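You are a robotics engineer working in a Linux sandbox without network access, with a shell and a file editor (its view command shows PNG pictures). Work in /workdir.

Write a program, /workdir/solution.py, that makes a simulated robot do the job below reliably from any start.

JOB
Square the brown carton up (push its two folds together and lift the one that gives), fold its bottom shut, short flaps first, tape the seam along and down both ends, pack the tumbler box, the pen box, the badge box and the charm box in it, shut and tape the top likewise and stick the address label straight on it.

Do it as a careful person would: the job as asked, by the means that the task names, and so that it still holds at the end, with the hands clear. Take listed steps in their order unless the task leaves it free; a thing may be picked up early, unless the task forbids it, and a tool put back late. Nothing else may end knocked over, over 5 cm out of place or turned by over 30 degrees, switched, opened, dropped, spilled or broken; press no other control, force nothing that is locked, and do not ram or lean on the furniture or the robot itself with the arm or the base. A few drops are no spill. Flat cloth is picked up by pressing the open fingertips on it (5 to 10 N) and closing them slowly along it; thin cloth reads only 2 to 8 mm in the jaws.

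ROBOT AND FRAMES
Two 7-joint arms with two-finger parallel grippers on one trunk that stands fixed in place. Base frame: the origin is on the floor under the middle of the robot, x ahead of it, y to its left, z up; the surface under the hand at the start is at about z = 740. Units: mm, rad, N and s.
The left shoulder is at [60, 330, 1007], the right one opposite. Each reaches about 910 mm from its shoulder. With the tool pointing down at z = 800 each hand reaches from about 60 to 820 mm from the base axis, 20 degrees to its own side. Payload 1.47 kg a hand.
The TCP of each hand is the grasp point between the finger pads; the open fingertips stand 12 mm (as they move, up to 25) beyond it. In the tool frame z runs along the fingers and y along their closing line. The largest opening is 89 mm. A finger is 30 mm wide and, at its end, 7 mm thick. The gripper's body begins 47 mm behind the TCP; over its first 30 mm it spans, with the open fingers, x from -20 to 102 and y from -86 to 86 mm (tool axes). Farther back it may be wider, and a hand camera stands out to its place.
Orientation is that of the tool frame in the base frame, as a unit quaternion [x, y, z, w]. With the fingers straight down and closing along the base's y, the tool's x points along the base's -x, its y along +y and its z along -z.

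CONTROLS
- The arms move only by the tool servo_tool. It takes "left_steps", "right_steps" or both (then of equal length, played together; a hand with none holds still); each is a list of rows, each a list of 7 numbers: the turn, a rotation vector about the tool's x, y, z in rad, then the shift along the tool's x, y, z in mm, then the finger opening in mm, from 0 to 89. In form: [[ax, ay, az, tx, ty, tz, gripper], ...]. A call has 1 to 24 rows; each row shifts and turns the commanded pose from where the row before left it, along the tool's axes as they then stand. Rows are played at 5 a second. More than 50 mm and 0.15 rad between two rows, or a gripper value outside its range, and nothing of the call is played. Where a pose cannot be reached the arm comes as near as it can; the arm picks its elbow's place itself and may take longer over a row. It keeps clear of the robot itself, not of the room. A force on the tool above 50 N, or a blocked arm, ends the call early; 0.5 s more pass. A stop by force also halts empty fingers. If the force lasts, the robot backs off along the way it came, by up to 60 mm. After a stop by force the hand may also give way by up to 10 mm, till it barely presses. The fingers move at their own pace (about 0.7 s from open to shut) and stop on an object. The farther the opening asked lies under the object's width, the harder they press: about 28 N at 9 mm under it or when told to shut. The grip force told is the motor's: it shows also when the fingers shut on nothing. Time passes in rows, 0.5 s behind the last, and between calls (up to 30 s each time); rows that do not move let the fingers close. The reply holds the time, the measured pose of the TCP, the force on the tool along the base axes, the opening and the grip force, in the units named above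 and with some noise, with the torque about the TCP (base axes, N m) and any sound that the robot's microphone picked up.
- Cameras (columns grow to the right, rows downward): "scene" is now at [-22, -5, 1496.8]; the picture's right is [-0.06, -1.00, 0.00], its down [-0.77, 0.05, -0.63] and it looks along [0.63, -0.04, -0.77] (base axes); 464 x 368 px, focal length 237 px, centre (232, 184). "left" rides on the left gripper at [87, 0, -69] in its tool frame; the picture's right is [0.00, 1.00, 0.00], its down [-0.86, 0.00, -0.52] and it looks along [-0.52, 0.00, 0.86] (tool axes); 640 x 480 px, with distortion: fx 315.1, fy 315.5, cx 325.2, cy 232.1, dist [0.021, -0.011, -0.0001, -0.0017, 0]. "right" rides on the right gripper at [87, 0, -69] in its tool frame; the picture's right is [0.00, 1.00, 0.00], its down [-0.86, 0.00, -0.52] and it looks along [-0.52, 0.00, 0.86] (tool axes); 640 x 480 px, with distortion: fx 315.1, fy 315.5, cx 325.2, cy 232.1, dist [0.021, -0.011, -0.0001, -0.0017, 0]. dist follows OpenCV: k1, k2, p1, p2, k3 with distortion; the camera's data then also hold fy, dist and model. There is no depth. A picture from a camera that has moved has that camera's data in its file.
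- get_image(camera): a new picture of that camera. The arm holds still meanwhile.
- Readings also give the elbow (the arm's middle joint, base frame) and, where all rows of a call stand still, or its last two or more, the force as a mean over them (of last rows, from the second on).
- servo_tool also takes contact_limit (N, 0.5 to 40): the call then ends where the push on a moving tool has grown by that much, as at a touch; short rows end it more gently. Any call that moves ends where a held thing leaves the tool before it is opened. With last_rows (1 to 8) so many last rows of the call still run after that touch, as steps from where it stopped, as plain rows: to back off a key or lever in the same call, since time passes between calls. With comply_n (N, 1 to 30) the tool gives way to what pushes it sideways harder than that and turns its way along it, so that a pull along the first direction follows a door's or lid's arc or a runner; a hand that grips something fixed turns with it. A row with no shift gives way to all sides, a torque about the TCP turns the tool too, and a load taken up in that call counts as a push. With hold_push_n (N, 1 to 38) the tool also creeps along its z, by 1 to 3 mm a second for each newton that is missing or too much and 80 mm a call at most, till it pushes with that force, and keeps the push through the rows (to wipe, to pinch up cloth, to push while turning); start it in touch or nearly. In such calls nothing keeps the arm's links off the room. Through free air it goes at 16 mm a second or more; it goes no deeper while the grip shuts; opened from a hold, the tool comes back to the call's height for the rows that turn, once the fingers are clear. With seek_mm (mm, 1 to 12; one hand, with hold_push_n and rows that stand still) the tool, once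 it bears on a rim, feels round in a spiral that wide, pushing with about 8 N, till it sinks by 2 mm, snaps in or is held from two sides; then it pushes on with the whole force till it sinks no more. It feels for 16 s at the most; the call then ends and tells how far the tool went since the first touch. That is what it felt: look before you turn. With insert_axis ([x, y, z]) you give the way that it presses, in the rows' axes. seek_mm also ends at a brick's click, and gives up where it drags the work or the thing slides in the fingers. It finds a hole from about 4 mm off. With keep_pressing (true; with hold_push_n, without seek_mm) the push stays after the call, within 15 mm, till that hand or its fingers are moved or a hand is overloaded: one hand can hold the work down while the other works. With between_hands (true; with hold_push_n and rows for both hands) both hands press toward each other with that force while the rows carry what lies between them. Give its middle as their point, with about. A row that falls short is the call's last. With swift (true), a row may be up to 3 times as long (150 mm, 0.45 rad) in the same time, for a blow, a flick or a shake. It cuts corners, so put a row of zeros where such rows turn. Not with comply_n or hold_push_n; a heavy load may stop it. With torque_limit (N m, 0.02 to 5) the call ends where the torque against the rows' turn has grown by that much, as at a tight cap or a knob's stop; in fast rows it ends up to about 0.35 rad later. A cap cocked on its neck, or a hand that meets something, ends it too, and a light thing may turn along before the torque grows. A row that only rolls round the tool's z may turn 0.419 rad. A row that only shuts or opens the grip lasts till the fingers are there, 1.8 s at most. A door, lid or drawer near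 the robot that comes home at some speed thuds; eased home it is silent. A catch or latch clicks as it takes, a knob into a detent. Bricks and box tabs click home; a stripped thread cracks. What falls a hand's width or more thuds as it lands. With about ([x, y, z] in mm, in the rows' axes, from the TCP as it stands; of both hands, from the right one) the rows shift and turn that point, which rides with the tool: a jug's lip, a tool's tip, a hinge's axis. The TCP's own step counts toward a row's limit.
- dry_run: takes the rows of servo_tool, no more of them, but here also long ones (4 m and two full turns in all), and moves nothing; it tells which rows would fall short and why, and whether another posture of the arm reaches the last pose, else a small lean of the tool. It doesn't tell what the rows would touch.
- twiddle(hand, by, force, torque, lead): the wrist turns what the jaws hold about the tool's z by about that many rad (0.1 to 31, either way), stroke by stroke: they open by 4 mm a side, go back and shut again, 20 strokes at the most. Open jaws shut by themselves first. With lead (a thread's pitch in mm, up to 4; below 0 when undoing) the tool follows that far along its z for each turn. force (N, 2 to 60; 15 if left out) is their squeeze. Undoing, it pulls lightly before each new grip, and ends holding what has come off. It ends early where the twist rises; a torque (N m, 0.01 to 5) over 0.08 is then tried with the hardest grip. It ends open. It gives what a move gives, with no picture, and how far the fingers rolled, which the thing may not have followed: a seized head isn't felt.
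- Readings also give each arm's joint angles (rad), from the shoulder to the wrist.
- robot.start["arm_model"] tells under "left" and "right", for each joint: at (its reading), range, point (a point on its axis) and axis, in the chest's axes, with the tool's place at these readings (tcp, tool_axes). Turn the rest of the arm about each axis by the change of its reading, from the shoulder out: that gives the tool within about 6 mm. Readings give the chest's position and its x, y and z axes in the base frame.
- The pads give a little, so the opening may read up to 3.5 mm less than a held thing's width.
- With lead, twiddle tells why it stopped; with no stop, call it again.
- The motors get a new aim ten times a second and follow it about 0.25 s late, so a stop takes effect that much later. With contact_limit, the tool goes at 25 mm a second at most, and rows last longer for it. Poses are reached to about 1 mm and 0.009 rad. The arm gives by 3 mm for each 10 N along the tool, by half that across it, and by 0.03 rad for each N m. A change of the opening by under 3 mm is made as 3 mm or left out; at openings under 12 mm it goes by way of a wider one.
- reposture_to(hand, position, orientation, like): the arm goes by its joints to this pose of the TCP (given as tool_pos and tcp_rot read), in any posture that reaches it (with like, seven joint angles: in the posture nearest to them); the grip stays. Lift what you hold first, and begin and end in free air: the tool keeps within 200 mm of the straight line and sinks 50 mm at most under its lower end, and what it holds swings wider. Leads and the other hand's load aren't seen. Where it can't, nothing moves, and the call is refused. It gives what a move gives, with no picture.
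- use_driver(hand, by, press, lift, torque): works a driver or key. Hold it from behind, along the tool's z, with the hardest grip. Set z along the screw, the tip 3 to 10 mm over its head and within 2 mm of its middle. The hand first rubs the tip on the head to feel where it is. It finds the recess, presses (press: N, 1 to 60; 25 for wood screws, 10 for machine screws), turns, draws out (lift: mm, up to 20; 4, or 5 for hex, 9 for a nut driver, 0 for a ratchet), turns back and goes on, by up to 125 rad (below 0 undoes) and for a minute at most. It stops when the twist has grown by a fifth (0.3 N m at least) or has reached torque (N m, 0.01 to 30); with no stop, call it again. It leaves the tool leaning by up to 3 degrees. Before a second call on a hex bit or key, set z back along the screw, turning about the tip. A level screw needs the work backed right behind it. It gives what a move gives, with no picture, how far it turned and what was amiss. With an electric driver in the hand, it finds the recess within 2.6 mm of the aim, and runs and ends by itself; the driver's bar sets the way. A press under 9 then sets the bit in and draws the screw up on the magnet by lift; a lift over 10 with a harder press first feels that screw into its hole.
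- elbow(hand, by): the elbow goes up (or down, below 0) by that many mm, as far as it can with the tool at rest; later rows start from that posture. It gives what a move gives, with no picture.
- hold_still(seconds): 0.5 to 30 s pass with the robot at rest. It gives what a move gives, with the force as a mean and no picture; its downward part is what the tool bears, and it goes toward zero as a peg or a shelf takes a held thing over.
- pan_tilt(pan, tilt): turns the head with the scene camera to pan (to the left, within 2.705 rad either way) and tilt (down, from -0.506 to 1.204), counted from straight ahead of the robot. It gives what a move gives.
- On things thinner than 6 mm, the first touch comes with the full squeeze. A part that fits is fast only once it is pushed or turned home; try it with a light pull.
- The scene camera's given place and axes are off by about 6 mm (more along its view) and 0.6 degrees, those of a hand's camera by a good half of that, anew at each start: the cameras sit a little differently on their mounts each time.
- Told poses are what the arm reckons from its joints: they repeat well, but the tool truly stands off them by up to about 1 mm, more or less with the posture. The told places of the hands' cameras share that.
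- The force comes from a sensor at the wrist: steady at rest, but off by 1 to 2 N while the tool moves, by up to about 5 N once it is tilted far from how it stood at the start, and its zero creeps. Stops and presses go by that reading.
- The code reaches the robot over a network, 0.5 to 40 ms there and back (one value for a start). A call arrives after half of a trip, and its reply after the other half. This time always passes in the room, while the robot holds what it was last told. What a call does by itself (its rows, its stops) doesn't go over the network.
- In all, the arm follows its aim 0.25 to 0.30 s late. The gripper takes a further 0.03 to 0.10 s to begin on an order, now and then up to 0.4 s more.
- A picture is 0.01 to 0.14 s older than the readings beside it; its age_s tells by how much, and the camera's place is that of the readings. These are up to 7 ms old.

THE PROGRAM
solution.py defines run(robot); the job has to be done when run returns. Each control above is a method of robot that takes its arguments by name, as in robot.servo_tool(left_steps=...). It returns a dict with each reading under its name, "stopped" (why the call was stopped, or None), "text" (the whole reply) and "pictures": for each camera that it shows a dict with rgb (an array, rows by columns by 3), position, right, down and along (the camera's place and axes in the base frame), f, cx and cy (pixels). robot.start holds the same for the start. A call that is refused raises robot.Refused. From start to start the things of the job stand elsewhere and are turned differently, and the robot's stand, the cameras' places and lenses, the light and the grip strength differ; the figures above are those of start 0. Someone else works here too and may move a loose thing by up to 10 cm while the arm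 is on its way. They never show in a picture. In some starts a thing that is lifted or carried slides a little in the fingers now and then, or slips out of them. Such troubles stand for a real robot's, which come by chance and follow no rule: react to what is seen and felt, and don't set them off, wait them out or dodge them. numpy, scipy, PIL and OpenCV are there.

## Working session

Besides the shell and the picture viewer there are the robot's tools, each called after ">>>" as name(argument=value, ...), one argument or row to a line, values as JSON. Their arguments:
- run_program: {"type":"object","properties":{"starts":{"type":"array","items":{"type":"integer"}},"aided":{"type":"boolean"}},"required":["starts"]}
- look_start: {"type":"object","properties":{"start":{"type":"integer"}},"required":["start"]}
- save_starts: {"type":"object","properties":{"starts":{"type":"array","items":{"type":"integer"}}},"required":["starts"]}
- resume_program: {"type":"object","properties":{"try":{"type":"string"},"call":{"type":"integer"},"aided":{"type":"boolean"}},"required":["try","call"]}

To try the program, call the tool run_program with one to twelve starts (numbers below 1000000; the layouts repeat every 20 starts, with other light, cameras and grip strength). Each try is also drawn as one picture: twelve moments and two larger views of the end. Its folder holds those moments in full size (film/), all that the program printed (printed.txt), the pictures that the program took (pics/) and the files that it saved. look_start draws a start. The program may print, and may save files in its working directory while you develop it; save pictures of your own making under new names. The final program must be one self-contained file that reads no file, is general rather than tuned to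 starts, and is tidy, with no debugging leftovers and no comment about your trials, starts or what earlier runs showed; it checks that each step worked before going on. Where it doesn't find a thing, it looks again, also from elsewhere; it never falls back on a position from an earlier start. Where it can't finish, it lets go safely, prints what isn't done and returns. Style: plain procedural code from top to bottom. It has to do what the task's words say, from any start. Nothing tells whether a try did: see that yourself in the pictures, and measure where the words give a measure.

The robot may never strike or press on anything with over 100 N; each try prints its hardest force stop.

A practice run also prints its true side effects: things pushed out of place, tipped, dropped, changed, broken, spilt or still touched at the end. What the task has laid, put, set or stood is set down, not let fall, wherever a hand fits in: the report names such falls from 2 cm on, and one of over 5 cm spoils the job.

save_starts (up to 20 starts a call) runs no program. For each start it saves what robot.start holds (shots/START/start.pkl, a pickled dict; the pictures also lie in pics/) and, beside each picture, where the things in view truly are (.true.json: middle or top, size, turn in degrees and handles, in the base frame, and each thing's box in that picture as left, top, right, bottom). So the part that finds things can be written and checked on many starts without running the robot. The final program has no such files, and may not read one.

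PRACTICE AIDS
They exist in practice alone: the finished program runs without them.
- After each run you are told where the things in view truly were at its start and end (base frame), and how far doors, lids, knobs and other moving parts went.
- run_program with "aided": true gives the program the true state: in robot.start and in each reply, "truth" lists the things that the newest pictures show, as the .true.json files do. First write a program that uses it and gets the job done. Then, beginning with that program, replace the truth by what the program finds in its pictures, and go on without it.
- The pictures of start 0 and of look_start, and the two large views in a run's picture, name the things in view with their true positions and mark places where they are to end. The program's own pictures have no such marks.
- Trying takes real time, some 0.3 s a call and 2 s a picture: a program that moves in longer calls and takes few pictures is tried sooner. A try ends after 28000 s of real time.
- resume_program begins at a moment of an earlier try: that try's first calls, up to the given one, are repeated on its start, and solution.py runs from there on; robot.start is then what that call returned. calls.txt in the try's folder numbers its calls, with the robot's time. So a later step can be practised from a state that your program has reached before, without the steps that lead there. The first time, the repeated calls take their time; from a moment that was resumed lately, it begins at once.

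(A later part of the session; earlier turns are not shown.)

```bash
cd /workdir/src; cat p6_tape.py
```

```text
# ---------------------------------------------------------------- taping

GUN_TILT = 43       # of the fingers from the normal of the gun's side; the handle then rests against the palm
GRIPPING_POSTURE = np.array([-0.6, -0.3, 0.1, 2.4, 0.9, 0.7, 1.7])
TAPING_POSTURE = np.array([1.6, -1.6, -1.45, 1.5, -0.5, 1.2, -0.25])       # the elbow out to the right
BRIDGING_POSTURE = np.array([0.7, 0.2, 0.15, 1.9, 0.15, 0.5, -0.3])        # the left elbow high, clear of the right wrist
ROLLER = 11         # its radius
PUSH = 10           # on the roller


def gun_pose(roller, ahead, up):
    """The hand on the gun's handle, from the roller's place, the way that the gun points, and the side of its roll."""
    side = np.cross(ahead, up)
    return roller - 187 * ahead + 33.5 * up + side, frame(ahead * sin(GUN_TILT) - side * cos(GUN_TILT), -ahead), 0


def resting_gun_pose(gun):
    ahead, up = heading(gun['turn']), heading(gun['turn'] + 90)
    return gun_pose(gun['at'] + 141.5 * ahead - 50.5 * up + 31.5 * Z, ahead, up)


def carrying_pose():
    """The gun still on its side, high up to the right of the carton."""
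    return gun_pose(np.array([640, -600, 1020]), X, Y)


def taping_pose(along, height, angle):
    """The roller at a place over the seam, with the gun at an angle to the seam."""
    seam = heading(things['carton']['turn'])
    ahead = -seam * cos(angle) - Z * sin(angle)
    return gun_pose(in_carton(along, 0, height) - state['slide'] * ahead, ahead, Z * cos(angle) - seam * sin(angle))


def hovering_pose(top, angle):
    """The gun well above the right end of the carton, turned about the grip."""
    return taping_pose(-170 - 190 * cos(angle + 10), top + 260 - 190 * sin(angle + 10), angle)


def taping_stages(top):
    """The roller's way up the right end, along the seam and down the left end: place, height, gun angle, face's slope.

    The gun points into each face, since a push across it would pry the jaws open.
    """
    end = LENGTH / 2 + ROLLER
    return ([(-end, top - depth, 143, 180) for depth in (42, 31, 20, 8)]
            + [(along, top + ROLLER, np.interp(along, [-120, 0, 120], [108, 88, 50]), 90) for along in np.linspace(-114, 114, 11)]
            + [(end, top - depth, 12, 0) for depth in (6, 18, 30, 42)])


def approach_path(top):
    along, height, angle, _ = taping_stages(top)[0]
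    return [hovering_pose(top, angle), taping_pose(along - 30, top + 50, angle), taping_pose(along - 30, height, angle)]


def leaving_path(top, along, height, angle):
    """Off the face that the roller is on, and up. A level gun would bring the wrist against the left shoulder."""
    away = np.sign(along) * (height < top)
    return [taping_pose(along + 12 * away, height + 15 * (not away), angle), taping_pose(along + 12 * away, top + 45, max(angle, 35))]


def stroke_path(top):
    stages = [stage[:3] for stage in taping_stages(top)]
    return approach_path(top) + [taping_pose(*stage) for stage in stages] + leaving_path(top, *stages[-1])


def has_gun():
    """A twist can wedge the handle, so that the jaws stand wider than it is."""
    return 18 < reading('right', 'width') < 45 and reading('right', 'finger_force') > 8


def butt_pose(gun, camera_side, lean, rise=0):
    """The hand on the butt of a gun that rests on its nose at an angle rise. The fingers point toward the nose by lean."""
    ahead, up = heading(gun['turn']), heading(gun['turn'] + 90 - 180 * gun['form'])
    grip = spin(np.cross(Z, ahead), rise) @ (33 * Z - (262 + rise / 4) * ahead)
    return gun['at'] + 150 * ahead - 16 * up + grip, frame(ahead * sin(lean) - Z * cos(lean), camera_side * ahead), 0


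def gun_lane():
    """Where a gun that lay badly is put straight, clear of the carton and of the table's edges."""
    near, left = state['table']
    return dict(block((max(560, near + 270), max(-620, left - 1060)), 0, state['gun home']['size']), form=0)


def is_handy(path):
    """Whether the right hand gets along a path at the gun, with the arm neither stretched nor folded up."""
    return (all(270 < stretch('right', pose) < 695 for pose in path)
            and clearance(filled_in(path), others('gun')) > 8 + 10 * state['touches'].count('gun') and reachable('right', path))


def flip_gun(side):
    """Lifts the gun by its butt, swings it past plumb and lays it down over its nose, on its other side.

    The hand draws back as it sinks, or the nose would stub on the table.
    """
    lane = gun_lane()
    things.pop('gun')
    state['load']['right'] = np.vstack([cuboid((70, 130, 285)) @ spin(Y, -side * angle) for angle in (0, 25, 50)])
    go('right', raised('right', aim('right'), TABLE + 340), step=12)
    arc = [shifted(butt_pose(lane, -side, np.interp(rise, [0, 70], [25, 70]), rise), np.interp(rise, [40, 80], [-40, 40]) * X)
           for rise in range(80, -1, -10)]
    if has_gun():
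        insist(travel('right', shifted(arc[0], 50 * Z), *arc) and has_gun())
    for pose in arc:
        for drawn_back in (0,) if pose is arc[-1] else (0, 15, 30):
            if not has_gun() or not go('right', shifted(pose, -drawn_back * X), step=10, twist=4, contact_limit=15):
                break
    things['gun'] = lane


def turn_gun_round():
    """Takes a gun that lies badly by its butt, and flips it or draws it straight. One out of reach is slid nearer first."""
    gun, lane = things['gun'], gun_lane()
    for lean, side in itertools.product((40, 15, -10, -30), (-1, 1)):
        grip, flip = opened(butt_pose(gun, side, lean), 56), gun['form'] and lean == 40
        drawn = [dict(gun, at=lane['at'], turn=turn) for turn in np.linspace(wrap(gun['turn']), 0, 7)]
        onward = [raised('right', grip, TABLE + 340)] if flip else [butt_pose(stage, side, lean) for stage in drawn]
        path = [over(grip), grip, *onward]
        if is_handy(path):
            break
    else:
        way = lane['at'] - gun['at']
        return slide('gun', [way * min(1, most / np.linalg.norm(way)) for most in (160, 80)], 10)
    insist(travel('right', *path))
    found = match(picture('right'), 'gun', [forms_of('gun')[gun['form']][1]], gun['at'], [gun['turn']])
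    if found['seen'] > 0.5 and np.linalg.norm(found['at'] - gun['at']) < 20:
        grip = opened(butt_pose(dict(gun, at=found['at'], turn=found['turn']), side, lean), 56)
    if go('right', over(grip), grip, contact_limit=8):
        state['touches'].append('gun')
    else:
        set_jaws('right', 0)
    if has_gun() and flip:
        flip_gun(side)
    elif has_gun():
        go('right', *onward, step=12, twist=5, contact_limit=15)
        things['gun'] = drawn[-1]
    release('right', 56)
    back_off('right', over(aim('right')))


def tip_gun_over(view):
    """Draws a gun that stands on its edge over by the top of its roll, which is sought at both ends of the handle."""
    handle = things['gun']
    ahead = max(heading(handle['turn']), -heading(handle['turn']), key=lambda way: sample(
        view, coloured(view, 'tape'), handle['at'] + 70 * Z + np.linspace(80, 130, 12)[:, None] * way).sum())
    middle = handle['at'] + 115 * ahead
    for way in (np.cross(ahead, Z), np.cross(Z, ahead)):
        if on_table(middle + 90 * way) and gaps((middle + 70 * way + 20 * Z)[None], others('gun'))[0] > 15:
            things['gun'] = block(middle + 14 * way, bearing(ahead), (100, 30, 108))
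            return slide('gun', [65 * way - 9 * Z], 8)
    raise RuntimeError('there is no room to lay the tape gun on its side')


def take_gun():
    """Grips the gun by its handle, coming down behind the roll, and lifts it."""
    for _ in range(8):
        view = find('gun')
        gun = things['gun']
        if gun['form'] == 2:
            tip_gun_over(view)
            continue
        rest = opened(resting_gun_pose(gun), 56)
        ready = shifted(over(rest, 20), 125 * Z)
        path = [ready, rest, raised('right', rest, 1000), carrying_pose()]
        if not is_home(gun) and (gun['form'] or not is_handy(path)):
            turn_gun_round()
            continue
        swing_like('right', carrying_pose(), GRIPPING_POSTURE)
        insist(travel('right', *path))
        found = match(picture('right'), 'gun', [forms_of('gun')[0][1]], gun['at'], [gun['turn']])
        if found['seen'] < 0.15 or np.linalg.norm(found['at'] - gun['at']) > 20:
            continue
        if not (go('right', shifted(ready, -85 * Z), step=25) or go('right', over(rest, 20), rest, contact_limit=8)):
            set_jaws('right', 0)
            if holds('right', 23) and not go('right', shifted(aim('right'), 50 * Z), step=8) and holds('right', 23):
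                body = np.vstack([points_of(part) for part in parts_of('gun', things.pop('gun'))])
                state['load']['right'], state['slide'] = (body - rest[0]) @ rest[1], 0
                return
        set_jaws('right', 56)
        back_off('right', over(aim('right'), 20), ready)
    raise RuntimeError('the tape gun could not be picked up')


def lay_gun_down():
    """Lays the gun at its own place, if it is still in the hand."""
    rest = resting_gun_pose(state['gun home'])
    if has_gun():
        swing_like('right', carrying_pose(), GRIPPING_POSTURE)
        above = [raised('right', rest, 1000), shifted(rest, 60 * Z)]
        stopped = travel('right', *above, rest) or go('right', above[1], step=30)
        insist(has_gun() and stopped)
    if has_gun():
        lower('right', rest)
    release('right', 56)
    things['gun'] = state['gun home']
    back_off('right', over(aim('right'), 20), raised('right', over(aim('right'), 20), 950))


def is_home(gun):
    home = state['gun home']
    return gun['form'] == 0 and np.linalg.norm(gun['at'] - home['at']) < 25 and abs(wrap(gun['turn'] - home['turn'])) < 15


def keep_gun_at_home():
    """Looks whether the gun lies where it belongs, and brings it there if it slipped from the hand."""
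    for _ in range(4):
        find('gun')
        if is_home(things['gun']):
            return
        take_gun()
        lay_gun_down()
    raise RuntimeError('the tape gun could not be put back')


def holding_pose(top):
    """The fingertips stand apart; on a single point the carton would swivel under the roller's last push."""
    return tips_on(in_carton(68, 65, top), Z, pitched(heading(things['carton']['turn'] - 40), 35), 30)


def bridge_flaps(top):
    """The left fingertips press both long flaps shut, one on each side of the seam."""
    seam = heading(things['carton']['turn'])
    path = [tips_on(in_carton(70, 0, top + height), Z, pitched(seam, pitch), 76)
            for height, pitch in ((85, 60), (0, 60), (-5, 48), (-8, 35))]
    make_way('left', *path)
    take_posture('left', path[0], BRIDGING_POSTURE)
    insist(travel('left', *path, holding_pose(top), shifted(holding_pose(top), 120 * Z)))
    set_elbow('left', 1300)
    insist(go('left', *path[1:], step=7, twist=4))
    if bear_down('left', shifted(path[-1], 8 * Z), 23) > 7:
        raise RuntimeError('the flaps do not lie flat')


def hold_beside_seam(top):
    """The left fingertips leave the seam to the gun and hold the carton down by its far flap."""
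    pose = holding_pose(top)
    back_off('left', shifted(aim('left'), 35 * Z))
    insist(go('left', opened(shifted(pose, 35 * Z), 76), shifted(pose, 25 * Z)))
    bear_down('left', pose, 24)


def push_on(normal):
    return (force('right') - state['tare']) @ normal


def roll(stages, extra):
    """Rolls along one face with an even push. Gives the depth, beyond the arm's give, that this took."""
    seam = heading(things['carton']['turn'])
    for along, height, angle, slope in stages:
        normal = seam * cos(slope) + Z * sin(slope)
        give = 0.7 + 1.1 * sin(angle + 10 - slope) ** 2       # mm per N
        state['roller at'] = along, height, angle
        for _ in range(5):
            insist(go('right', shifted(taping_pose(along, height, angle), -(PUSH * give + extra) * normal), step=6, twist=3))
            missing = PUSH - push_on(normal)
            if reading('right', 'width') > 23.5:
                missing = min(missing, 0)
            extra += 0.7 * missing * give
            if abs(extra) > 20 or reading('right', 'width') > 28:
                raise RuntimeError('the gun or the carton has shifted')
            if missing < 1.5:
                break
    return extra


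def allow_for_slide(extra):
    """A roller that meets the carton early shows that the gun has slid forward in the jaws."""
    early = max(0, -3 - extra)
    state['slide'] += early
    if state['slide'] > 28:
        raise RuntimeError('the gun has slid too far in the jaws')
    return extra + early


def check_tape_runs():
    """The tape does not take under a roller that stands askew."""
    if 'rip' not in state['sounds']:
        raise RuntimeError('no tape comes off the roll')
    state['sounds'] = [sound for sound in state['sounds'] if sound != 'rip']


def round_corner(along, height, angle):
    """Carries the last push on toward an edge, so that the roller goes over it by itself."""
    pressed = aim('right')[0] - taping_pose(*state['roller at'])[0]
    state['roller at'] = along, height, angle
    insist(go('right', shifted(taping_pose(along, height, angle), pressed), step=4, twist=3))


def poise_gun(top):
    """Brings the gun over the right end, in the posture in which the arm can make the whole stroke."""
    hover = approach_path(top)[0]
    insist(go('right', raised('right', aim('right'), 1000), carrying_pose(), step=30))
    for aside in (120, 70):     # as far from the left arm as the wall allows
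        entry = shifted(hover, -aside * Y)
        if swing_like('right', entry, TAPING_POSTURE):
            break
    else:
        insist(change_posture('right', [entry, *stroke_path(top)], []))
    insist(go('right', entry, hover))
    if not has_gun():
        raise RuntimeError('the gun has slipped from the hand')
    set_elbow('right', 1075)
    wait(0.5)
    state['tare'] = force('right')      # the gun's weight, and the sensor's zero at this tilt


def touch_right_end(top):
    """Comes down beside the right end and feels for it with the roller. Gives how much farther it is than it seemed."""
    along, height, angle, _ = taping_stages(top)[0]
    hover, above, beside = approach_path(top)
    insist(go('right', hover, above, step=25))
    state['roller at'] = along - 30, height, angle
    insist(go('right', beside, contact_limit=7))
    go('right', taping_pose(along + 12, height, angle), step=3, contact_limit=4)
    state['sounds'] = []
    return 3 + (measured('right')[0] - taping_pose(along, height, angle)[0]) @ heading(things['carton']['turn'])


def run_tape(top):
    """The roller comes clear of each edge before it is pushed onto the next face; pushed into an edge it would jam."""
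    stages = taping_stages(top)
    roll(stages[:4], allow_for_slide(touch_right_end(top)) - 5)
    for height in range(2, 40, 5):
        round_corner(stages[0][0], top + height, 135)
        if height > ROLLER and push_on(-heading(things['carton']['turn'])) < 2:
            break
    check_tape_runs()
    insist(go('right', taping_pose(stages[4][0], top + max(height, ROLLER + 4), stages[4][2]), step=6, twist=3))
    extra = allow_for_slide(roll(stages[4:10], -2))
    check_tape_runs()
    hold_beside_seam(top)
    allow_for_slide(roll(stages[10:-4], extra))
    check_tape_runs()
    round_corner(LENGTH / 2 + 6, top + ROLLER, 32)
    along, height, angle, _ = stages[-4]
    insist(go('right', taping_pose(along + 8, top + 3, 22), taping_pose(along + 8, height, angle), step=4, twist=3))
    roll(stages[-4:], -2)
    if 'snap' in state['sounds']:
        raise RuntimeError('the tape parted on the way')


def lift_gun(top):
    """Draws the gun off the carton, which cuts the tape, and takes it back above it, under the left arm."""
    if 'roller at' in state:
        along, height, angle = state.pop('roller at')
        offset = measured('right')[0] - taping_pose(along, height, angle)[0]
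        path = [shifted(pose, point(offset, max(0, offset[2]))) for pose in leaving_path(top, along, height, angle)]
        if back_off('right', *path):
            go('right', taping_pose(along + 6 * np.sign(along), top + 60, max(angle, 50)), step=10, twist=4)
        go('right', taping_pose(min(along, -60), top + 90, max(angle, 35)), hovering_pose(top, 60))


def tape_share(view, places):
    """The share of these places in line with the seam at which the tape stands out from the card beside it."""
    across = heading(things['carton']['turn'] - 90)
    points = np.array([[place + offset * across for offset in (-12, -6, 6, 12, -56, -46, 46, 56)] for place in places])
    saturation, value = (np.median(sample(view, view[key], points).reshape(-1, 2, 4), axis=2) for key in ('saturation', 'value'))
    return np.mean((saturation[:, 0] > saturation[:, 1] + 0.08) | (value[:, 0] > 1.12 * value[:, 1]))


def is_taped(top):
    """Looks at the seam and at both ends."""
    size = (LENGTH, WIDTH, top - TABLE)
    state['carton forms'] = [(size, [(cuboid(size), 1), (cuboid((LENGTH - 20, 56, 0), foot=size[2]), 0)])]
    if tape_share(find_carton(), [in_carton(along, 0, top) for along in range(-110, 111, 10)]) < 0.85:
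        state['carton forms'] = [folded_form(top)]
        things['carton']['size'][2] += 60
        return False
    for hand, aside in (('right', 85), ('left', -40)):
        tail = [in_carton(SIDE[hand] * LENGTH / 2, 0, top - depth) for depth in range(12, 41, 4)]
        if tape_share(look(hand, tail[-1], 260, 45, aside), tail) < 0.85:
            return False
    return True


def tape_seam(top):
    """A stroke that was broken off is made again; from the third on, how the tape looks decides alone."""
    for stroke in range(7):
        persist(bridge_flaps, top)
        things['carton']['size'][2] = top - TABLE
        take_gun()
        try:
            poise_gun(top)
            run_tape(top)
            finished = True
        except RuntimeError as trouble:
            print('A stroke of tape was broken off: %s.' % trouble)
            finished = stroke >= 2
        lift_gun(top)
        lay_gun_down()
        back_off('left', shifted(aim('left'), 100 * Z))
        things['carton']['size'][2] += 60       # flaps that the tape does not hold spring up
        try:
            keep_gun_at_home()
        except RuntimeError as trouble:
            if has_gun():
                raise
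            print('The tape gun is not back in its place: %s.' % trouble)
        taped = is_taped(top)
        centre_carton(top)
        if taped and finished:
            return
    raise RuntimeError('the tape does not run along the seam and down both ends')
```

```bash
cd /workdir/src; cat p1_motion.py
```

```text
"""Makes up the order carton, packs it, tapes it and labels it.

Units are mm, N, s and degrees (joints in rad). A pose is (place of the TCP, tool axes, finger opening).
A step that cannot be finished raises RuntimeError with the reason.
"""
import itertools
import re

import cv2
import numpy as np
from scipy.spatial.transform import Rotation

X, Y, Z = np.eye(3)
HANDS = ('left', 'right')
SIDE = {'left': 1, 'right': -1}
TABLE = 740
EASY_POSTURE = np.array([0.6, -0.3, -0.4, 2.0, -0.2, 1.3, 0.0])
PARTS = {'gun': [((-88, -16), (135, 24, 48)), ((35, 10), (100, 100, 60)), ((110, -35), (100, 50, 60))],
         'label block': [((0, 0), (58, 96, 90)), ((0, 0), (117, 78, 92)), ((0, 0), (76, 116, 12))]}

state = {}      # the robot, its last readings and what each hand was last told
things = {}     # name -> upright block on the table: place 'at', heading 'turn' and 'size'


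# ---------------------------------------------------------------- geometry

def sin(angle):
    return np.sin(np.radians(angle))


def cos(angle):
    return np.cos(np.radians(angle))


def unit(vector):
    return np.asarray(vector, float) / np.linalg.norm(vector)


def heading(angle):
    return np.array([cos(angle), sin(angle), 0.0])


def bearing(vector):
    return np.degrees(np.arctan2(vector[1], vector[0]))


def wrap(angle, period=360):
    return (angle + period / 2) % period - period / 2


def spin(axis, angle):
    return Rotation.from_rotvec(unit(axis) * np.radians(angle)).as_matrix()


def frame(along, camera_side):
    """Tool axes with the fingers along one direction and the camera toward another."""
    z = unit(along)
    x = unit(camera_side - z * (camera_side @ z))
    return np.column_stack([x, np.cross(z, x), z])


def point(place, height):
    return np.array([place[0], place[1], height], float)


def block(place, turn, size):
    return {'at': point(place, TABLE), 'turn': turn, 'size': np.array(size, float)}


def finger_length(opening):
    """How far the fingertips stand beyond the TCP."""
    return np.interp(opening, [0, 30, 45, 60, 75, 89], [25, 24.3, 23, 21, 17.5, 12])


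def tips_at(place, axes, opening):
    return place - finger_length(opening) * axes[:, 2], axes, opening


def tips_on(place, normal, axes, opening):
    """The pose in which the fingertips, their middle over a place, just touch a face with that normal."""
    stand_off = 15 * abs(normal @ axes[:, 0]) + (7 + opening / 2) * abs(normal @ axes[:, 1])
    return tips_at(place + stand_off * normal, axes, opening)


def shifted(pose, by):
    return (pose[0] + by, *pose[1:])


def opened(pose, opening):
    return pose[0], pose[1], opening


def between(start, goal, count):
    turn = Rotation.from_matrix(start[1].T @ goal[1]).as_rotvec()
    return [(start[0] + (goal[0] - start[0]) * k / count,
             start[1] @ Rotation.from_rotvec(turn * k / count).as_matrix(), goal[2]) for k in range(1, count + 1)]


def apart(one, other):
    """Distance and angle between two poses."""
    return np.linalg.norm(one[0] - other[0]), np.degrees(Rotation.from_matrix(one[1].T @ other[1]).magnitude())


def rows_needed(start, goal, step, twist):
    distance, angle = apart(start, goal)
    return int(max(distance / step, angle / twist)) + 1


def filled_in(path):
    poses = [path[0]]
    for start, goal in zip(path, path[1:]):
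        poses += between(start, goal, rows_needed(start, goal, 40, 8))
    return poses


# ---------------------------------------------------------------- room to move

def hand_points(opening, load=()):
    """Points on the skin of the hand and of what it carries, in tool axes."""
    tip, half = finger_length(opening), opening / 2
    parts = [((-15, 15), (half, half + 8), (tip - 22, tip)), ((-15, 15), (half, half + 16), (tip - 42, tip - 22)),
             ((-15, 15), (0, half + 42), (-47, -33)), ((-30, 30), (0, 52), (-150, -47)),
             ((30, 105), (0, 16), (-95, -62)), ((-58, -30), (0, 25), (-115, -80)), ((-40, 40), (0, 40), (-285, -150))]
    points = []
    for part in parts:
        ticks = [np.linspace(low, high, int((high - low) / 28) + 2) for low, high in part]
        points.append(np.stack(np.meshgrid(*ticks), -1).reshape(-1, 3))
    points = np.vstack(points)
    return np.vstack([points, points * [1, -1, 1], np.reshape(load, (-1, 3))])


def gaps(points, blocks):
    """The distance of each point from the nearest block, below 0 inside."""
    nearest = np.full(points.shape[:-1], 999.0)
    for thing in blocks:
        along, offset = heading(thing['turn']), points - thing['at']
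        outside = np.stack([abs(offset @ along) - thing['size'][0] / 2,
                            abs(offset @ np.cross(Z, along)) - thing['size'][1] / 2, offset[..., 2] - thing['size'][2]])
        nearest = np.minimum(nearest, np.linalg.norm(np.maximum(outside, 0), axis=0) + np.minimum(outside.max(0), 0))
    return nearest


def parts_of(name, thing):
    return [block(thing['at'] + spin(Z, thing['turn']) @ point(middle, 0), thing['turn'], size)
            for middle, size in PARTS.get(name, [((0, 0), thing['size'])])]


def others(*names):
    return state['fixtures'] + [part for name, thing in things.items() if name not in names for part in parts_of(name, thing)]


def swept(poses, load=()):
    return np.vstack([place + hand_points(opening, load) @ axes.T for place, axes, opening in poses])


def points_of(thing):
    """Points all through a block."""
    ticks = [np.linspace(-side / 2, side / 2, int(side / 25) + 2) for side in thing['size']]
    local = np.stack(np.meshgrid(*ticks), -1).reshape(-1, 3) + thing['size'][2] / 2 * Z
    return thing['at'] + local @ spin(Z, thing['turn']).T


def clearance(poses, blocks, load=()):
    return gaps(swept(poses, load), blocks).min()


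# ---------------------------------------------------------------- the arms' joints

def arm_chain(hand, postures):
    """Tool place, tool axes, joint places and joint axes for each row of joint angles."""
    model = state['model'][hand]
    axes, origin = np.tile(np.eye(3), (len(postures), 1, 1)), np.tile(state['chest'], (len(postures), 1))
    places, directions = [], []
    for axis, place, angle in zip(model['axis'], model['point'], (postures - model['at']).T[:, :, None, None]):
        places.append(axes @ place + origin)
        directions.append(axes @ axis)
        skew = np.cross(np.eye(3), unit(axis))
        axes = axes @ (np.eye(3) + np.sin(angle) * skew + (1 - np.cos(angle)) * (skew @ skew))
        origin = places[-1] - axes @ place
    return axes @ model['tcp'] + origin, axes @ model['tool_axes'].T, np.stack(places, 1), np.stack(directions, 1)


def solve_arm(hand, pose, postures, rounds):
    """Draws each posture to the pose by the least change; gives the postures, their misses and joint places."""
    limits = state['model'][hand]['range']
    for _ in range(rounds):
        place, axes, joints, directions = arm_chain(hand, postures)
        error = np.c_[(pose[0] - place) / 300, np.cross(axes, pose[1], axisa=1, axisb=0).sum(1) / 2]
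        jacobian = np.concatenate([np.cross(directions, place[:, None] - joints) / 300, directions], 2)
        normal = jacobian.transpose(0, 2, 1) @ jacobian + 1e-3 * np.eye(6)
        change = (jacobian @ np.linalg.solve(normal, error[..., None]))[..., 0]
        change *= np.minimum(1, 0.4 / (1e-9 + abs(change).max(1)))[:, None]
        postures = np.clip(postures + change, *limits.T)
    place, axes, joints, _ = arm_chain(hand, postures)
    return postures, np.linalg.norm(pose[0] - place, axis=1) + 100 * np.linalg.norm(axes - pose[1], axis=(1, 2)), joints


def ease(hand, postures, path):
    """How well the arm follows a path from each posture: about its least margin to a joint limit, in rad."""
    low, high = state['model'][hand]['range'].T.copy()
    low[5] = -1.4       # a wrist bent back farther brings the hand close to the forearm
    score = np.full(len(postures), 0.5)
    for pose in filled_in(path):
        after, miss, joints = solve_arm(hand, pose, postures, 3)
        forearm = np.linspace(joints[:, 3], joints[:, 5], 5)
        score = np.min([score, np.minimum(after - low, high - after).min(1) - np.maximum(0, miss - 2) / 10,
                        0.9 - abs(after - postures).max(1), (joints[:, 3, 2] - 880) / 300, (joints[:, 5, 2] - TABLE - 60) / 100,
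                        (gaps(forearm, others()).min(0) - 50) / 100], axis=0)
        postures = after
    return score


def postures_for(hand, path, count=120):
    """Postures at the start of a path, each with its ease."""
    seeds = np.random.default_rng(0).uniform(-1, 1, (count, 7)) * [1.2, 0.8, 1.2, 0.6, 2.8, 1.5, 2.8]
    postures, miss, _ = solve_arm(hand, path[0], EASY_POSTURE + seeds, 30)
    postures = postures[miss < 2]
    return postures, ease(hand, postures, path) if len(postures) else np.zeros(0)


def reachable(hand, path, margin=0.15):
    if any(stretch(hand, pose) > 730 for pose in path):
        return False
    return max(postures_for(hand, path, 60)[1], default=0) > margin


def shoulder(hand):
    return state['chest'] + state['model'][hand]['point'][0]


def stretch(hand, pose):
    """The distance of the wrist from the shoulder."""
    return np.linalg.norm(pose[0] - 247 * pose[1][:, 2] - shoulder(hand))


# ---------------------------------------------------------------- readings and moves

def note(reply):
    state['readings'].update(reply)
    state['sounds'] += re.findall(r'\b(rip|snap)\b', reply['text'])       # of tape coming off its roll, and parting
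    return reply


def reading(hand, name):
    return np.array(state['readings'][hand + '_' + name], float)


def measured(hand):
    return reading(hand, 'tool_pos'), Rotation.from_quat(reading(hand, 'tcp_rot')).as_matrix(), state['aim'][hand][2]


def aim(hand):
    return state['aim'][hand]


def force(hand):
    return reading(hand, 'contact_force')


def wait(seconds):
    note(state['robot'].hold_still(seconds=seconds))


def begin(robot):
    state.update(robot=robot, readings=dict(robot.start), chest=np.array(robot.start['chest position'], float),
                 aim={hand: (None, None, 89) for hand in HANDS}, load={hand: () for hand in HANDS}, fixtures=[], touches=[],
                 sounds=[], slide=0, camera_error={hand: np.zeros(3) for hand in HANDS},
                 tints={camera: [] for camera in (*HANDS, 'scene')})
    things.clear()
    state['model'] = {hand: {key: np.array(value, float) for key, value in robot.start['arm_model'][hand].items()}
                      for hand in HANDS}
    state['aim'] = {hand: measured(hand) for hand in HANDS}


def rows_of(poses):
    return [np.r_[Rotation.from_matrix(a[1].T @ b[1]).as_rotvec(), a[1].T @ (b[0] - a[0]), b[2]].tolist()
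            for a, b in zip(poses, poses[1:])]


def move(paths, step=40, twist=7.5, resumes=4, **limits):
    """Takes one hand or both through their lists of poses. Gives why it was stopped, or None.

    The robot also stops where open fingertips lose touch with a thing; then the move goes on.
    Any stop eases both hands, so one that was holding the work down is made to press again.
    """
    poses = {hand: [aim(hand)] for hand in paths}
    for goals in zip(*paths.values()):
        count = max(rows_needed(poses[hand][-1], goal, step, twist) for hand, goal in zip(paths, goals))
        for hand, goal in zip(paths, goals):
            poses[hand] += between(poses[hand][-1], goal, count)
    for first in range(0, min(map(len, poses.values())) - 1, 24):
        rows = {}
        for hand in paths:
            part = poses[hand][first:first + 25]
            rows[hand + '_steps'] = rows_of(part)
            state['aim'][hand] = part[-1]
        reply = note(state['robot'].servo_tool(**rows, **limits))
        if reply['stopped']:
            pressing = {hand: [aim(hand)] for hand in HANDS if hand not in paths and apart(aim(hand), measured(hand))[0] > 3}
            state['aim'] = {hand: measured(hand) for hand in HANDS}
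            if pressing and resumes:
                move(pressing, 5, twist, resumes - 1)
            lost = re.search(r'row (\d+) \((\w+) hand\): the held thing left', reply['stopped'])
            if lost and resumes and not len(state['load'][lost[2]]):
                return move({hand: poses[hand][first + int(lost[1]):] for hand in paths}, step, twist, resumes - 1, **limits)
            return reply['stopped']
        for hand in paths:
            distance, angle = apart(aim(hand), measured(hand))
            if max(distance, 2 * angle) > 10 + 3 * np.linalg.norm(force(hand)):
                state['aim'][hand] = measured(hand)
                if 'the other arm' in reply['text']:
                    part_elbows()
                return 'the %s arm fell short' % hand
    return None


def go(hand, *path, **options):
    return move({hand: path}, **options)


def insist(stopped):
    if stopped:
        raise RuntimeError('a move was stopped: ' + stopped)


def both(pose_of, *stages, **options):
    """Moves both hands through the same stages; pose_of(hand, *stage) is a hand's pose at a stage."""
    return move({hand: [pose_of(hand, *stage) for stage in stages] for hand in HANDS}, **options)


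def bear_down(hand, pose, newtons):
    """Presses down at a pose with that force; gives how far above the pose the hand stays."""
    depth = 0
    for _ in range(7):
        go(hand, shifted(pose, -depth * Z), step=8)
        missing = newtons - force(hand)[2]
        if abs(missing) < 2:
            break
        depth += np.clip(0.6 * missing, -7, 7)
    return measured(hand)[0][2] - pose[0][2]


def back_off(hand, *path):
    """A move away from a touch, slow at first."""
    stopped = go(hand, path[0], step=15)
    return go(hand, *path) if stopped or path[1:] else None


def set_jaws(hand, opening):
    if go(hand, opened(aim(hand), opening)):
        go(hand, opened(aim(hand), opening))


def raised(hand, pose, height):
    """The pose lifted to a height, and drawn toward the shoulder as far as the arm's length demands."""
    pose = shifted(pose, max(0, height - pose[0][2]) * Z)
    for _ in range(40):
        if stretch(hand, pose) > 670:
            pose = shifted(pose, 10 * unit(point(shoulder(hand) - pose[0] + 247 * pose[1][:, 2], 0)))
    return pose


def way_over(hand, start, goal):
    """The lowest way from one pose to another that keeps the hand and its load off everything."""
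    load = state['load'][hand]
    room = min(25, clearance([start, goal], others(), load) - 2)
    way = [start, goal]
    for height in range(880, 1240, 50):
        if clearance(filled_in(way), others(), load) >= room:
            break
        way = [start, raised(hand, start, height), opened(raised(hand, goal, height), goal[2]), goal]
    return way


def swing_room(hand, *postures):
    """The hand's least clearance while the joints turn evenly from one posture to the next."""
    postures = [reading(hand, 'joint angles'), *postures]
    places, axes, _, _ = arm_chain(hand, np.vstack([np.linspace(a, b, 16) for a, b in zip(postures, postures[1:])]))
    return clearance([(place, axis, 89) for place, axis in zip(places, axes)], others(), state['load'][hand])


def swing(hand, posture, halvings=2):
    """Turns the joints evenly to a posture, in halves where the robot refuses the whole swing."""
    place, axes, _, _ = arm_chain(hand, posture[None])
    try:
        note(state['robot'].reposture_to(hand=hand, position=place[0].tolist(), like=posture.tolist(),
                                         orientation=Rotation.from_matrix(axes[0]).as_quat().tolist()))
    except state['robot'].Refused:
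        halfway = (reading(hand, 'joint angles') + posture) / 2
        return halvings > 0 and swing(hand, halfway, halvings - 1) and swing(hand, posture, halvings - 1)
    state['aim'][hand] = measured(hand)
    return True


def swing_like(hand, pose, posture):
    """Turns the arm by its joints to a pose or above it, in about the given posture, if there is room for that."""
    goals = [solve_arm(hand, shifted(pose, height * Z), posture[None], 30)[0][0] for height in (0, 100, 200)]
    upright = (reading(hand, 'joint angles') + goals[0]) / 2
    upright[[1, 3]] = 0, 2.4        # the upper arm straight up and the forearm level
    ways = [[goal] for goal in goals] + [[upright, goal] for goal in goals]
    return any(swing_room(hand, *way) > 25 and all(swing(hand, stage) for stage in way) for way in ways)


def swing_to(hand, path, tried):
    """Turns the arm by its joints to the start of a path, into a posture not yet tried that can follow the rest."""
    room = min(35, swing_room(hand, reading(hand, 'joint angles')) - 3)
    postures, scores = postures_for(hand, path)
    costs = (0.03 * abs(postures - reading(hand, 'joint angles')).sum(1) + 0.05 * abs(postures - EASY_POSTURE)[:, :4].sum(1)
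             - scores)
    refused = []
    for posture in [postures[index] for index in np.argsort(costs) if scores[index] > 0.05]:
        if any(abs(posture - other).max() < 0.5 for other in tried + refused) or swing_room(hand, posture) < room:
            continue
        if swing(hand, posture):
            tried.append(posture)
            return True
        refused.append(posture)
        if len(refused) > 3:
            break
    return False


def change_posture(hand, path, tried):
    """High above the table, swings the arm into a posture from which it can follow the path, and goes to its start."""
    reach_of_load = np.linalg.norm(np.reshape(state['load'][hand], (-1, 3)), axis=1).max(initial=0)
    height = TABLE + 100 + max(170, things['carton']['size'][2] if 'carton' in things else 0, reach_of_load)
    if aim(hand)[0][2] < height - 30:
        go(hand, raised(hand, aim(hand), height))
    home = (np.array([380, 400 * SIDE[hand], height]), *path[0][1:])
    places = [home, path[0]] if reach_of_load else [path[0], home]
    for toward in (0, 90, -90):
        for entry in [raised(hand, pose, height + more) for more in (0, 150) for pose in places]:
            way = way_over(hand, entry, path[0])
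            if swing_to(hand, way + path[1:], tried):
                return go(hand, *way)
        swing_to(hand, [(home[0] + 130 * Z, frame(X - Z, heading(toward)), 89)], [])
    return go(hand, *way_over(hand, aim(hand), path[0]))


def can_follow(hand, path):
    """Whether the arm as it stands gets along a path, both by its model and by the robot's dry run."""
    poses = [aim(hand), *path]
    return (ease(hand, reading(hand, 'joint angles')[None], poses)[0] > 0.03
            and 'fall short' not in state['robot'].dry_run(**{hand + '_steps': rows_of(poses)[:24]})['text'])


def travel(hand, *path):
    """Brings the hand through free air to the first pose of a path, in a posture that can follow the rest.

    Gives why it was stopped, or None.
    """
    path, stopped, tried = list(path), 'short', []
    way = way_over(hand, aim(hand), path[0])
    if ease(hand, reading(hand, 'joint angles')[None], way + path[1:])[0] > 0.12:
        stopped = go(hand, *way[1:])
    for _ in range(4):
        arrived = not stopped and (len(path) == 1 or can_follow(hand, path[1:]))
        blocked = stopped and 'short' not in stopped
        if arrived or blocked:
            break
        stopped = change_posture(hand, path, tried)
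    return stopped


def set_elbow(hand, height):
    note(state['robot'].elbow(hand=hand, by=float(np.clip(height - reading(hand, 'elbow')[2], -300, 300))))


def part_elbows():
    """Raises an elbow that has swung in toward the other arm."""
    for hand in HANDS:
        if SIDE[hand] * reading(hand, 'elbow')[1] < 230:
            set_elbow(hand, 1320)


def park(hand):
    """Takes the hand to its own side, out of the other's way and out of the head camera's view."""
    place = np.array([330, 520 * SIDE[hand] - 60, 1020.0])
    travel(hand, (place, frame(-Z + 0.4 * X, heading(-60 * SIDE[hand])), aim(hand)[2]))


def take_posture(hand, pose, posture):
    """Brings the hand high above a pose, with the arm in about the given posture."""
    go(hand, raised(hand, aim(hand), 1020))
    if not swing_like(hand, raised(hand, pose, 1020), posture):
        park(hand)
        swing_like(hand, raised(hand, pose, 1020), posture)
```

```bash
cd /workdir/src; cat p5_carton.py
```

```text
# ---------------------------------------------------------------- squaring the carton up

STAND_TURN, WORK_TURN = 92, 120
INVERTED, UPRIGHT = TABLE + 188.5, TABLE + 105.5       # the shut upper face, standing on the top flaps and on the bottom


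def fixed_things():
    return others('carton', *BOXES)


def erecting_pose(carton, hand, angle, squeeze, sink=0):
    """The left fingertips push the fold that stays down; the right ones lift the other fold, then pull its corner over."""
    along = heading(carton['turn'])
    lean = np.clip(angle - 25, 0, 48) if hand == 'left' else np.clip((angle - 20) * 0.6, 0, 38)
    axes = frame(-Z * cos(lean) - along * sin(lean), heading(carton['turn'] - 90))
    inward = -SIDE[hand] * (along * cos(lean) - Z * sin(lean))
    fold = 208 - 170 * (1 - cos(min(angle, 90)))
    if hand == 'left':
        height = np.interp(angle, [10, 25], [-0.3, 2.4]) + 14 * sin(lean)
        bulge = (3.5 - max(0, height - 3.5) * cos(angle)) / sin(angle) if angle > 25 else 0
        return carton['at'] + (fold - squeeze + bulge) * along + height * Z - 7 * inward - 25 * axes[:, 2], axes, 0
    corner = (fold - 240 - 170 * cos(angle) - 3.5 * sin(angle) + squeeze) * along + (5 + 170 * sin(angle) - sink) * Z
    return carton['at'] + corner - 12 * inward - 15.5 * axes[:, 2], axes, 0


def erecting_path(carton, hand):
    path = [erecting_pose(carton, hand, angle, 0) for angle in (2, 30, 60, 90) + (110, 130) * (hand == 'right')]
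    first = erecting_pose(carton, hand, 2, -10)
    return [shifted(first, 50 * Z), first] + path


def squeeze_pose(hand, place, turn, roll, pitch, half):
    """The open fingertips bear on an end wall, half from the place; roll is about the line between the hands."""
    outward = SIDE[hand] * heading(turn)
    up = spin(heading(turn), roll) @ Z
    axes = frame(-outward * cos(pitch) - up * sin(pitch), up)
    return place + half * outward - 22.5 * axes[:, 2] + 12 * np.sign(pitch) * (up - axes[:, 0]), axes, 45


def squeezing_path(hand, stages):
    """A hand's whole way: from beside the carton, through the stages, and off it again."""
    first, last = (shifted(squeeze_pose(hand, *stage, 150), 15 * Z) for stage in (stages[0], stages[-1]))
    return [first, *[squeeze_pose(hand, *stage, 115) for stage in stages], last]


def air_place():
    return point(state['work place'] + [-35, 10, 0], TABLE + 215)


def standing_stages(place, turn):
    """A quarter turn that stands the lying tube on its top flaps; it is gripped 29.5 mm off its middle."""
    goal = point(state['work place'] + 29.5 * heading(STAND_TURN - 90) - 20 * X, TABLE + 136)
    return ([(point(place, TABLE + height), turn, -40, 25) for height in (118, 190)]
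            + [(air_place(), STAND_TURN, roll, 25) for roll in (-40, -10, 20, 50)]
            + [(goal + height * Z, STAND_TURN, 50, 25) for height in (60, 0)])


def swivelling_stages(place, turn, grip=136):
    """Turns the standing carton to the heading in which both arms can work on it."""
    pitch = 35 if stretch('right', squeeze_pose('right', point(place, TABLE + grip + 15), turn, 0, 35, 150)) < 700 else 55
    return [(point(at, TABLE + grip + height), toward, 0, pitch) for at, height, toward in (
        (place, 0, turn), (place, 30, turn), (state['work place'], 30, WORK_TURN), (state['work place'], 0, WORK_TURN))]


def flipping_stages(place, turn):
    """A half turn from the top flaps onto the taped bottom."""
    goal = point(state['work place'], TABLE + 73)
    return ([(point(place, TABLE + height), turn, 180, -35) for height in (116, 166)]
            + [(air_place(), 100, roll, np.interp(roll, [0, 40, 140, 180], [35, 20, -20, -35])) for roll in range(180, -1, -10)]
            + [(goal + height * Z, WORK_TURN, 0, 35) for height in (80, 0)])


def room_at_work_place():
    """Points that the carton and the hands take up low over the table at the work place."""
    place = state['work place']
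    flip = flipping_stages(place, WORK_TURN)
    ends = [flip[0], flip[-1], standing_stages(place, WORK_TURN)[-1]]
    hands = swept([squeeze_pose(hand, *stage, half) for hand in HANDS for stage in ends for half in (115, 150)])
    return np.vstack([hands, points_of(block(place, WORK_TURN, (LENGTH + 20, WIDTH + 20, 187))),
                      points_of(block(place - 20 * X, STAND_TURN, (LENGTH + 20, WIDTH + 20, 187))),
                      points_of(block(air_place(), 100, (LENGTH, 160, 30))) + 35 * Z])


def choose_work_place():
    costs = {}
    for x in range(470, 571, 10):
        for y in range(-260, -149, 10):
            state['work place'] = point((x, y), TABLE)
            room = gaps(room_at_work_place(), fixed_things()).min()
            too_far = stretch('right', squeeze_pose('right', point((x, y), INVERTED + 50), WORK_TURN, 0, 42, 150)) - 690
            costs[x, y] = np.hypot(x - 505, y + 230) + 10 * max(0, 25 - room, too_far, state['table'][0] + 125 - x)
    state['work place'] = point(min(costs, key=costs.get), TABLE)


def tube_of(carton):
    return carton['at'] - 95 * heading(carton['turn'])


def room_for_erecting(carton):
    grips = [squeeze_pose(hand, *standing_stages(tube_of(carton), carton['turn'])[0], half) for hand in HANDS for half in (115, 150)]
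    return swept(filled_in(erecting_path(carton, 'left')) + filled_in(erecting_path(carton, 'right')) + grips)


def can_erect(carton, margin):
    stages = standing_stages(tube_of(carton), carton['turn'])
    return (gaps(room_for_erecting(carton), fixed_things()).min() > 3
            and all(on_table(erecting_pose(carton, hand, 2, 0)[0], 20) and reachable(hand, erecting_path(carton, hand), margin)
                    and reachable(hand, squeezing_path(hand, stages), margin) for hand in HANDS))


def dragging_paths(way):
    """For each hand, the poses of fingertips that press on the flat carton all the way, as far apart as can be."""
    choices = {hand: [] for hand in HANDS}
    for hand in HANDS:
        for local in [np.array([a, b, 8]) for a in range(-180, 181, 60) for b in range(-110, 111, 55)]:
            places = [stage['at'] + spin(Z, stage['turn']) @ local for stage in way]
            side = unit(point(np.mean(places, axis=0) - shoulder(hand), 0))
            path = [tips_on(place, Z, frame(-Z + 0.45 * side, side), 0) for place in places]
            if (all(on_table(place, 25) and 320 < stretch(hand, pose) < 670 for place, pose in zip(places, path))
                    and clearance(path, fixed_things()) > 15):
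                choices[hand].append(path)
    pairs = [(min(a[0][1] - b[0][1] for a, b in zip(left, right)), left, right) for left in choices['left'] for right in choices['right']]
    pairs = [pair for pair in pairs if pair[0] > 150]
    best = max(pairs, key=lambda pair: np.linalg.norm(pair[1][0][0] - pair[2][0][0]), default=None)
    return best and dict(zip(HANDS, best[1:]))


def plan_drag(carton):
    """The shortest slide and turn to a place where the carton can be squared up, else a part of that turn.

    A place that still serves when the drag ends some degrees off goes first.
    """
    near = state['table'][0]
    turns = sorted({carton['turn'] + np.clip(wrap(turn - carton['turn']), -70, 70) for turn in (70, 75, 80, 90, 100, 110, 120)})
    goals = [block((x, y), turn, FLAT) for x in np.arange(near + 130, near + 280, 20) for y in range(-360, -139, 20) for turn in turns]
    goals.sort(key=lambda goal: np.linalg.norm(goal['at'] - carton['at']) + 2 * abs(goal['turn'] - carton['turn']))
    room = min(15, gaps(points_of(carton), fixed_things()).min() - 1)
    for (margin, errors), goal in itertools.product(((0.15, (8, -8, 0)), (0.1, (8, -8, 0)), (0.1, (3, -3)), (0.08, (0,))), goals):
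        way = [block(carton['at'] + share * (goal['at'] - carton['at']), carton['turn'] + share * (goal['turn'] - carton['turn']), FLAT)
               for share in np.linspace(0, 1, 9)]
        if gaps(np.vstack([points_of(stage) for stage in way]), fixed_things()).min() < room:
            continue
        paths = dragging_paths(way)
        if paths and (abs(goal['turn'] - 95) > 30 or all(can_erect(dict(goal, turn=goal['turn'] + error), margin) for error in errors)):
            return way, paths
    raise RuntimeError('the flat carton cannot be brought within reach of both hands')


def line_up_carton():
    """Clears the room for the work, and drags the flat carton round if it lies badly for the two hands."""
    for drags in range(6):
        carton = things['carton']
        if can_erect(carton, 0.08 if drags else 0.15):
            clear_work_room(np.vstack([room_at_work_place(), room_for_erecting(carton), points_of(carton)]))
            return
        way, paths = plan_drag(carton)
        clear_work_room(np.vstack([room_at_work_place(), room_for_erecting(way[-1]), *map(points_of, way)]))
        for hand in HANDS:
            insist(travel(hand, shifted(paths[hand][0], 30 * Z), *paths[hand]))
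        for hand in HANDS:
            bear_down(hand, paths[hand][0], 13)
        move({hand: [shifted(pose, aim(hand)[0] - paths[hand][0][0]) for pose in paths[hand]] for hand in HANDS}, step=10)
        for hand in HANDS:
            back_off(hand, shifted(aim(hand), 100 * Z))
        find_flat_carton()
    raise RuntimeError('the flat carton could not be lined up')


def lying_form(angle):
    """The tube on its long wall, with its short walls raised by that angle."""
    shift = -170 * cos(angle) * X
    bottom = cuboid((LENGTH, 272, 0)) - shift / 2
    return (LENGTH + abs(shift[0]), 272, WIDTH), [(np.vstack([bottom, bottom + shift + WIDTH * sin(angle) * Z]), 1)]


def raise_fold(carton):
    """Pushes the two folds together and lifts the right one; False if it did not come up."""
    def pose_of(hand, *stage):
        return erecting_pose(carton, hand, *stage)
    for hand in HANDS:
        insist(travel(hand, *erecting_path(carton, hand)))
    stopped = (both(pose_of, (2, -10), contact_limit=10)
               or both(pose_of, (2, 8), (2.5, 16), (3.5, 16), (5, 15), (7, 13), (10, 10), (14, 7), (20, 5), step=4))
    if not stopped and force('right') @ heading(carton['turn']) < -2.5:
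        return not both(pose_of, *[(angle, 4 if angle < 70 else 3) for angle in range(30, 91, 10)], step=12)
    for hand in HANDS:
        away = 20 * SIDE[hand] * heading(carton['turn']) + 20 * (hand == 'left') * Z
        back_off(hand, shifted(aim(hand), away), shifted(aim(hand), away + 120 * Z))
    return False


def square_up():
    for _ in range(4):
        line_up_carton()
        carton = things['carton']
        find_flat_carton()
        if np.linalg.norm(things['carton']['at'] - carton['at']) < 15:
            carton = things['carton']
            if raise_fold(carton):
                break
            find_flat_carton()
    else:
        raise RuntimeError('the carton did not open')
    along = heading(carton['turn'])
    things['carton'] = block(tube_of(carton), carton['turn'], (LENGTH, 272, WIDTH))
    go('right', erecting_pose(carton, 'right', 90, 3, 3))
    back_off('left', shifted(aim('left'), 10 * along + 25 * Z), shifted(aim('left'), 110 * along + 200 * Z))
    go('right', *[erecting_pose(carton, 'right', angle, 1, 3) for angle in (100, 110, 120, 129)], step=10)
    wait(15)       # the creases take a set while they are bent past square
    go('right', *[erecting_pose(carton, 'right', angle, -2, -2) for angle in range(120, 69, -10)], step=12)
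    back_off('right', shifted(aim('right'), 60 * Z - 50 * along))
    state['carton forms'] = [lying_form(angle) for angle in (85, 50, 10)]
    view, (sizes, shapes) = find('carton'), zip(*state['carton forms'])
    found = match(view, 'carton', shapes, things['carton']['at'], [carton['turn']])
    if found['shape']:
        raise RuntimeError('the carton did not stay square')
    things['carton'] = block(found['at'], found['turn'], sizes[0])


def persist(step, *arguments):
    """Runs a step on the carton. If it fails with the carton standing, looks at it anew and runs the step again."""
    for attempts_left in (2, 1, 0):
        try:
            return step(*arguments)
        except RuntimeError as trouble:
            if not attempts_left or state.get('carton held'):
                raise
            print('A step is tried again: %s.' % trouble)
        for hand in HANDS:
            back_off(hand, shifted(aim(hand), 100 * Z))
        find_carton()


def turn_carton(stages_from, form):
    """Squeezes the carton between both hands, carries it through the stages and sets it down."""
    def pose_of(hand, stage, half=115, height=0):
        return shifted(squeeze_pose(hand, *stage, half), height * Z)
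    stages = stages_from(things['carton']['at'], things['carton']['turn'])
    for hand in HANDS:
        insist(travel(hand, *squeezing_path(hand, stages)))
    stopped = both(pose_of, (stages[0], 140)) or both(pose_of, (stages[0],), step=4)
    if stopped or min(SIDE[hand] * force(hand) @ heading(stages[0][1]) for hand in HANDS) < 7:
        release_carton()
        raise RuntimeError('the hands found no hold on the carton')
    state['carton held'] = True
    insist(both(pose_of, *[(stage,) for stage in stages[1:-1]], (stages[-1], 115, 18), step=20, twist=5))
    both(pose_of, (stages[-1], 115, -4), step=2, contact_limit=4)
    release_carton()
    state['carton forms'] = [form]
    things['carton'] = block(*stages[-1][:2], form[0])


def release_carton():
    line = unit(point(aim('left')[0] - aim('right')[0], 0))
    for distance, step in ((14, 3), (22, 20)):
        move({hand: [shifted(aim(hand), distance * SIDE[hand] * line)] for hand in HANDS}, step=step)
    state['carton held'] = False


def find_carton():
    view = find('carton')
    things['carton']['turn'] = WORK_TURN + wrap(things['carton']['turn'] - WORK_TURN, 180)
    return view


def open_form(height, filling):
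    """The carton with its upper flaps standing; what shows inside it, up to the height filling, does not count."""
    return (LENGTH, WIDTH, height), [(cuboid((LENGTH - 6, WIDTH - 6, height)), 1), (cuboid((LENGTH - 7, WIDTH - 7, filling)), 0)]


def stand_carton():
    persist(turn_carton, standing_stages, open_form(271, 0))
    things['carton']['at'] = state['work place'] - 20 * X
    persist(turn_carton, swivelling_stages, open_form(271, 0))
    find_carton()
    true_up_camera()


def flip_carton():
    persist(turn_carton, flipping_stages, open_form(188, 60))
    find_carton()


# ---------------------------------------------------------------- folding the flaps

def pitched(outward, pitch):
    """Tool axes for a hand that comes from outward, pointing down by pitch, with its camera up."""
    return frame(-outward * cos(pitch) - Z * sin(pitch), Z * cos(pitch) - outward * sin(pitch))


def fold_short_flaps(top):
    """Both hands bend the short flaps past level and hold them there, so that they stay low."""
    def pose_of(hand, angle, gap=0):
        outward = SIDE[hand] * heading(things['carton']['turn'])
        along, normal = Z * cos(angle) - outward * sin(angle), outward * cos(angle) + Z * sin(angle)
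        place = in_carton(121.7 * SIDE[hand], 0, top - 5.5) + 55 * along + (1.75 + gap) * normal
        return tips_on(place, normal, pitched(outward, np.interp(angle, [0, 90, 135], [42, 50, 62])), 50)
    for hand in HANDS:
        insist(travel(hand, *[pose_of(hand, *stage) for stage in ((0, 25), (0,), (45,), (90,), (110,), (50,), (40, 100))]))
    stopped = both(pose_of, (0, 5)) or both(pose_of, *[(angle,) for angle in range(10, 91, 10)], step=12)
    down = not stopped and all(force(hand)[2] < 14 for hand in HANDS)
    if down:
        both(pose_of, (100,), (110,), step=5, contact_limit=8)
        wait(12)
    both(pose_of, *[(angle, 3) for angle in range(100, 49, -10)], step=12)
    both(pose_of, (40, 100))
    if not down:
        raise RuntimeError('the short flaps would not go down')


def edge_pose(hand, top, angle, lift=0):
    """The fingertips bear on the free edge of a long flap: the left ones on the near flap, the right ones on the far one."""
    along, across = heading(things['carton']['turn']), heading(things['carton']['turn'] - 90)
    place, lean = (100, -0.65) if hand == 'left' else (-40, 0.2)
    depth = np.interp(angle, [0, 3, 8, 20, 30, 45, 60, 90], [2.5, 5, 7, 7, 5, 3.2, 2.5, 2])
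    edge = in_carton(place, -SIDE[hand] * (86.7 - 85 * sin(angle) + 1.75 * cos(angle)), top - 1.8 + 85 * cos(angle) + 1.75 * sin(angle))
    return tips_on(edge + (lift - depth) * Z, Z, frame(-Z + lean * along, across), 0)


def fold_long_flaps(top):
    """While the right hand keeps the short flaps down, the left folds the near flap; then the right folds the far one."""
    angles = (0, 3, 8, 14, 20, 30, 45, 60, 75, 90)
    paths = {hand: [edge_pose(hand, top, 0, 15)] + [edge_pose(hand, top, angle) for angle in angles] for hand in HANDS}
    keep_down = [(in_carton(0, 35, top + height), frame(-Z, heading(things['carton']['turn'] - 90)), 89) for height in (125, 50, 1.5)]
    insist(travel('right', *keep_down, keep_down[0], *paths['right']))
    insist(travel('left', *paths['left']))
    insist(go('right', keep_down[1]) or go('right', keep_down[2], step=8))
    for hand in HANDS:
        insist(go(hand, *paths[hand], step=6))
        if force(hand)[2] > 15:
            raise RuntimeError('a long flap would not go down')
        if hand == 'left':
            back_off('right', opened(keep_down[0], 40), edge_pose('right', top, 0, 25))
        wait(5)
        back_off(hand, *[edge_pose(hand, top, angle, 6) for angle in (80, 65, 50, 40)], edge_pose(hand, top, 40, 70))


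def folded_form(top, angle=52):
    """The carton with its short flaps in, and its long ones at that angle; folded ones spring half open again."""
    height = top - TABLE
    flaps = [np.vstack([cuboid((240, 0, 0), (0, (87 - reach * sin(angle)) * side), height + reach * cos(angle)) for reach in (0, 85)])
             for side in (-1, 1)]
    return (LENGTH, WIDTH, height + 8 + 85 * cos(angle)), [(part, 1) for part in [cuboid((LENGTH, WIDTH, height - 2))] + flaps]


def fold_flaps(top):
    state['carton forms'].append(folded_form(top, 0))
    persist(fold_short_flaps, top)
    state['carton forms'] = [folded_form(top, 0), folded_form(top)]
    persist(fold_long_flaps, top)
    state['carton forms'] = [folded_form(top)]
    find_carton()


def centre_carton(top):
    """Brings the folded carton back to the work place if it has been pushed off it."""
    carton = things['carton']
    if np.linalg.norm(carton['at'] - state['work place']) > 20 or abs(carton['turn'] - WORK_TURN) > 5:
        persist(turn_carton, lambda *placing: swivelling_stages(*placing, 136 if top == INVERTED else 73), state['carton forms'][0])
        find_carton()
```

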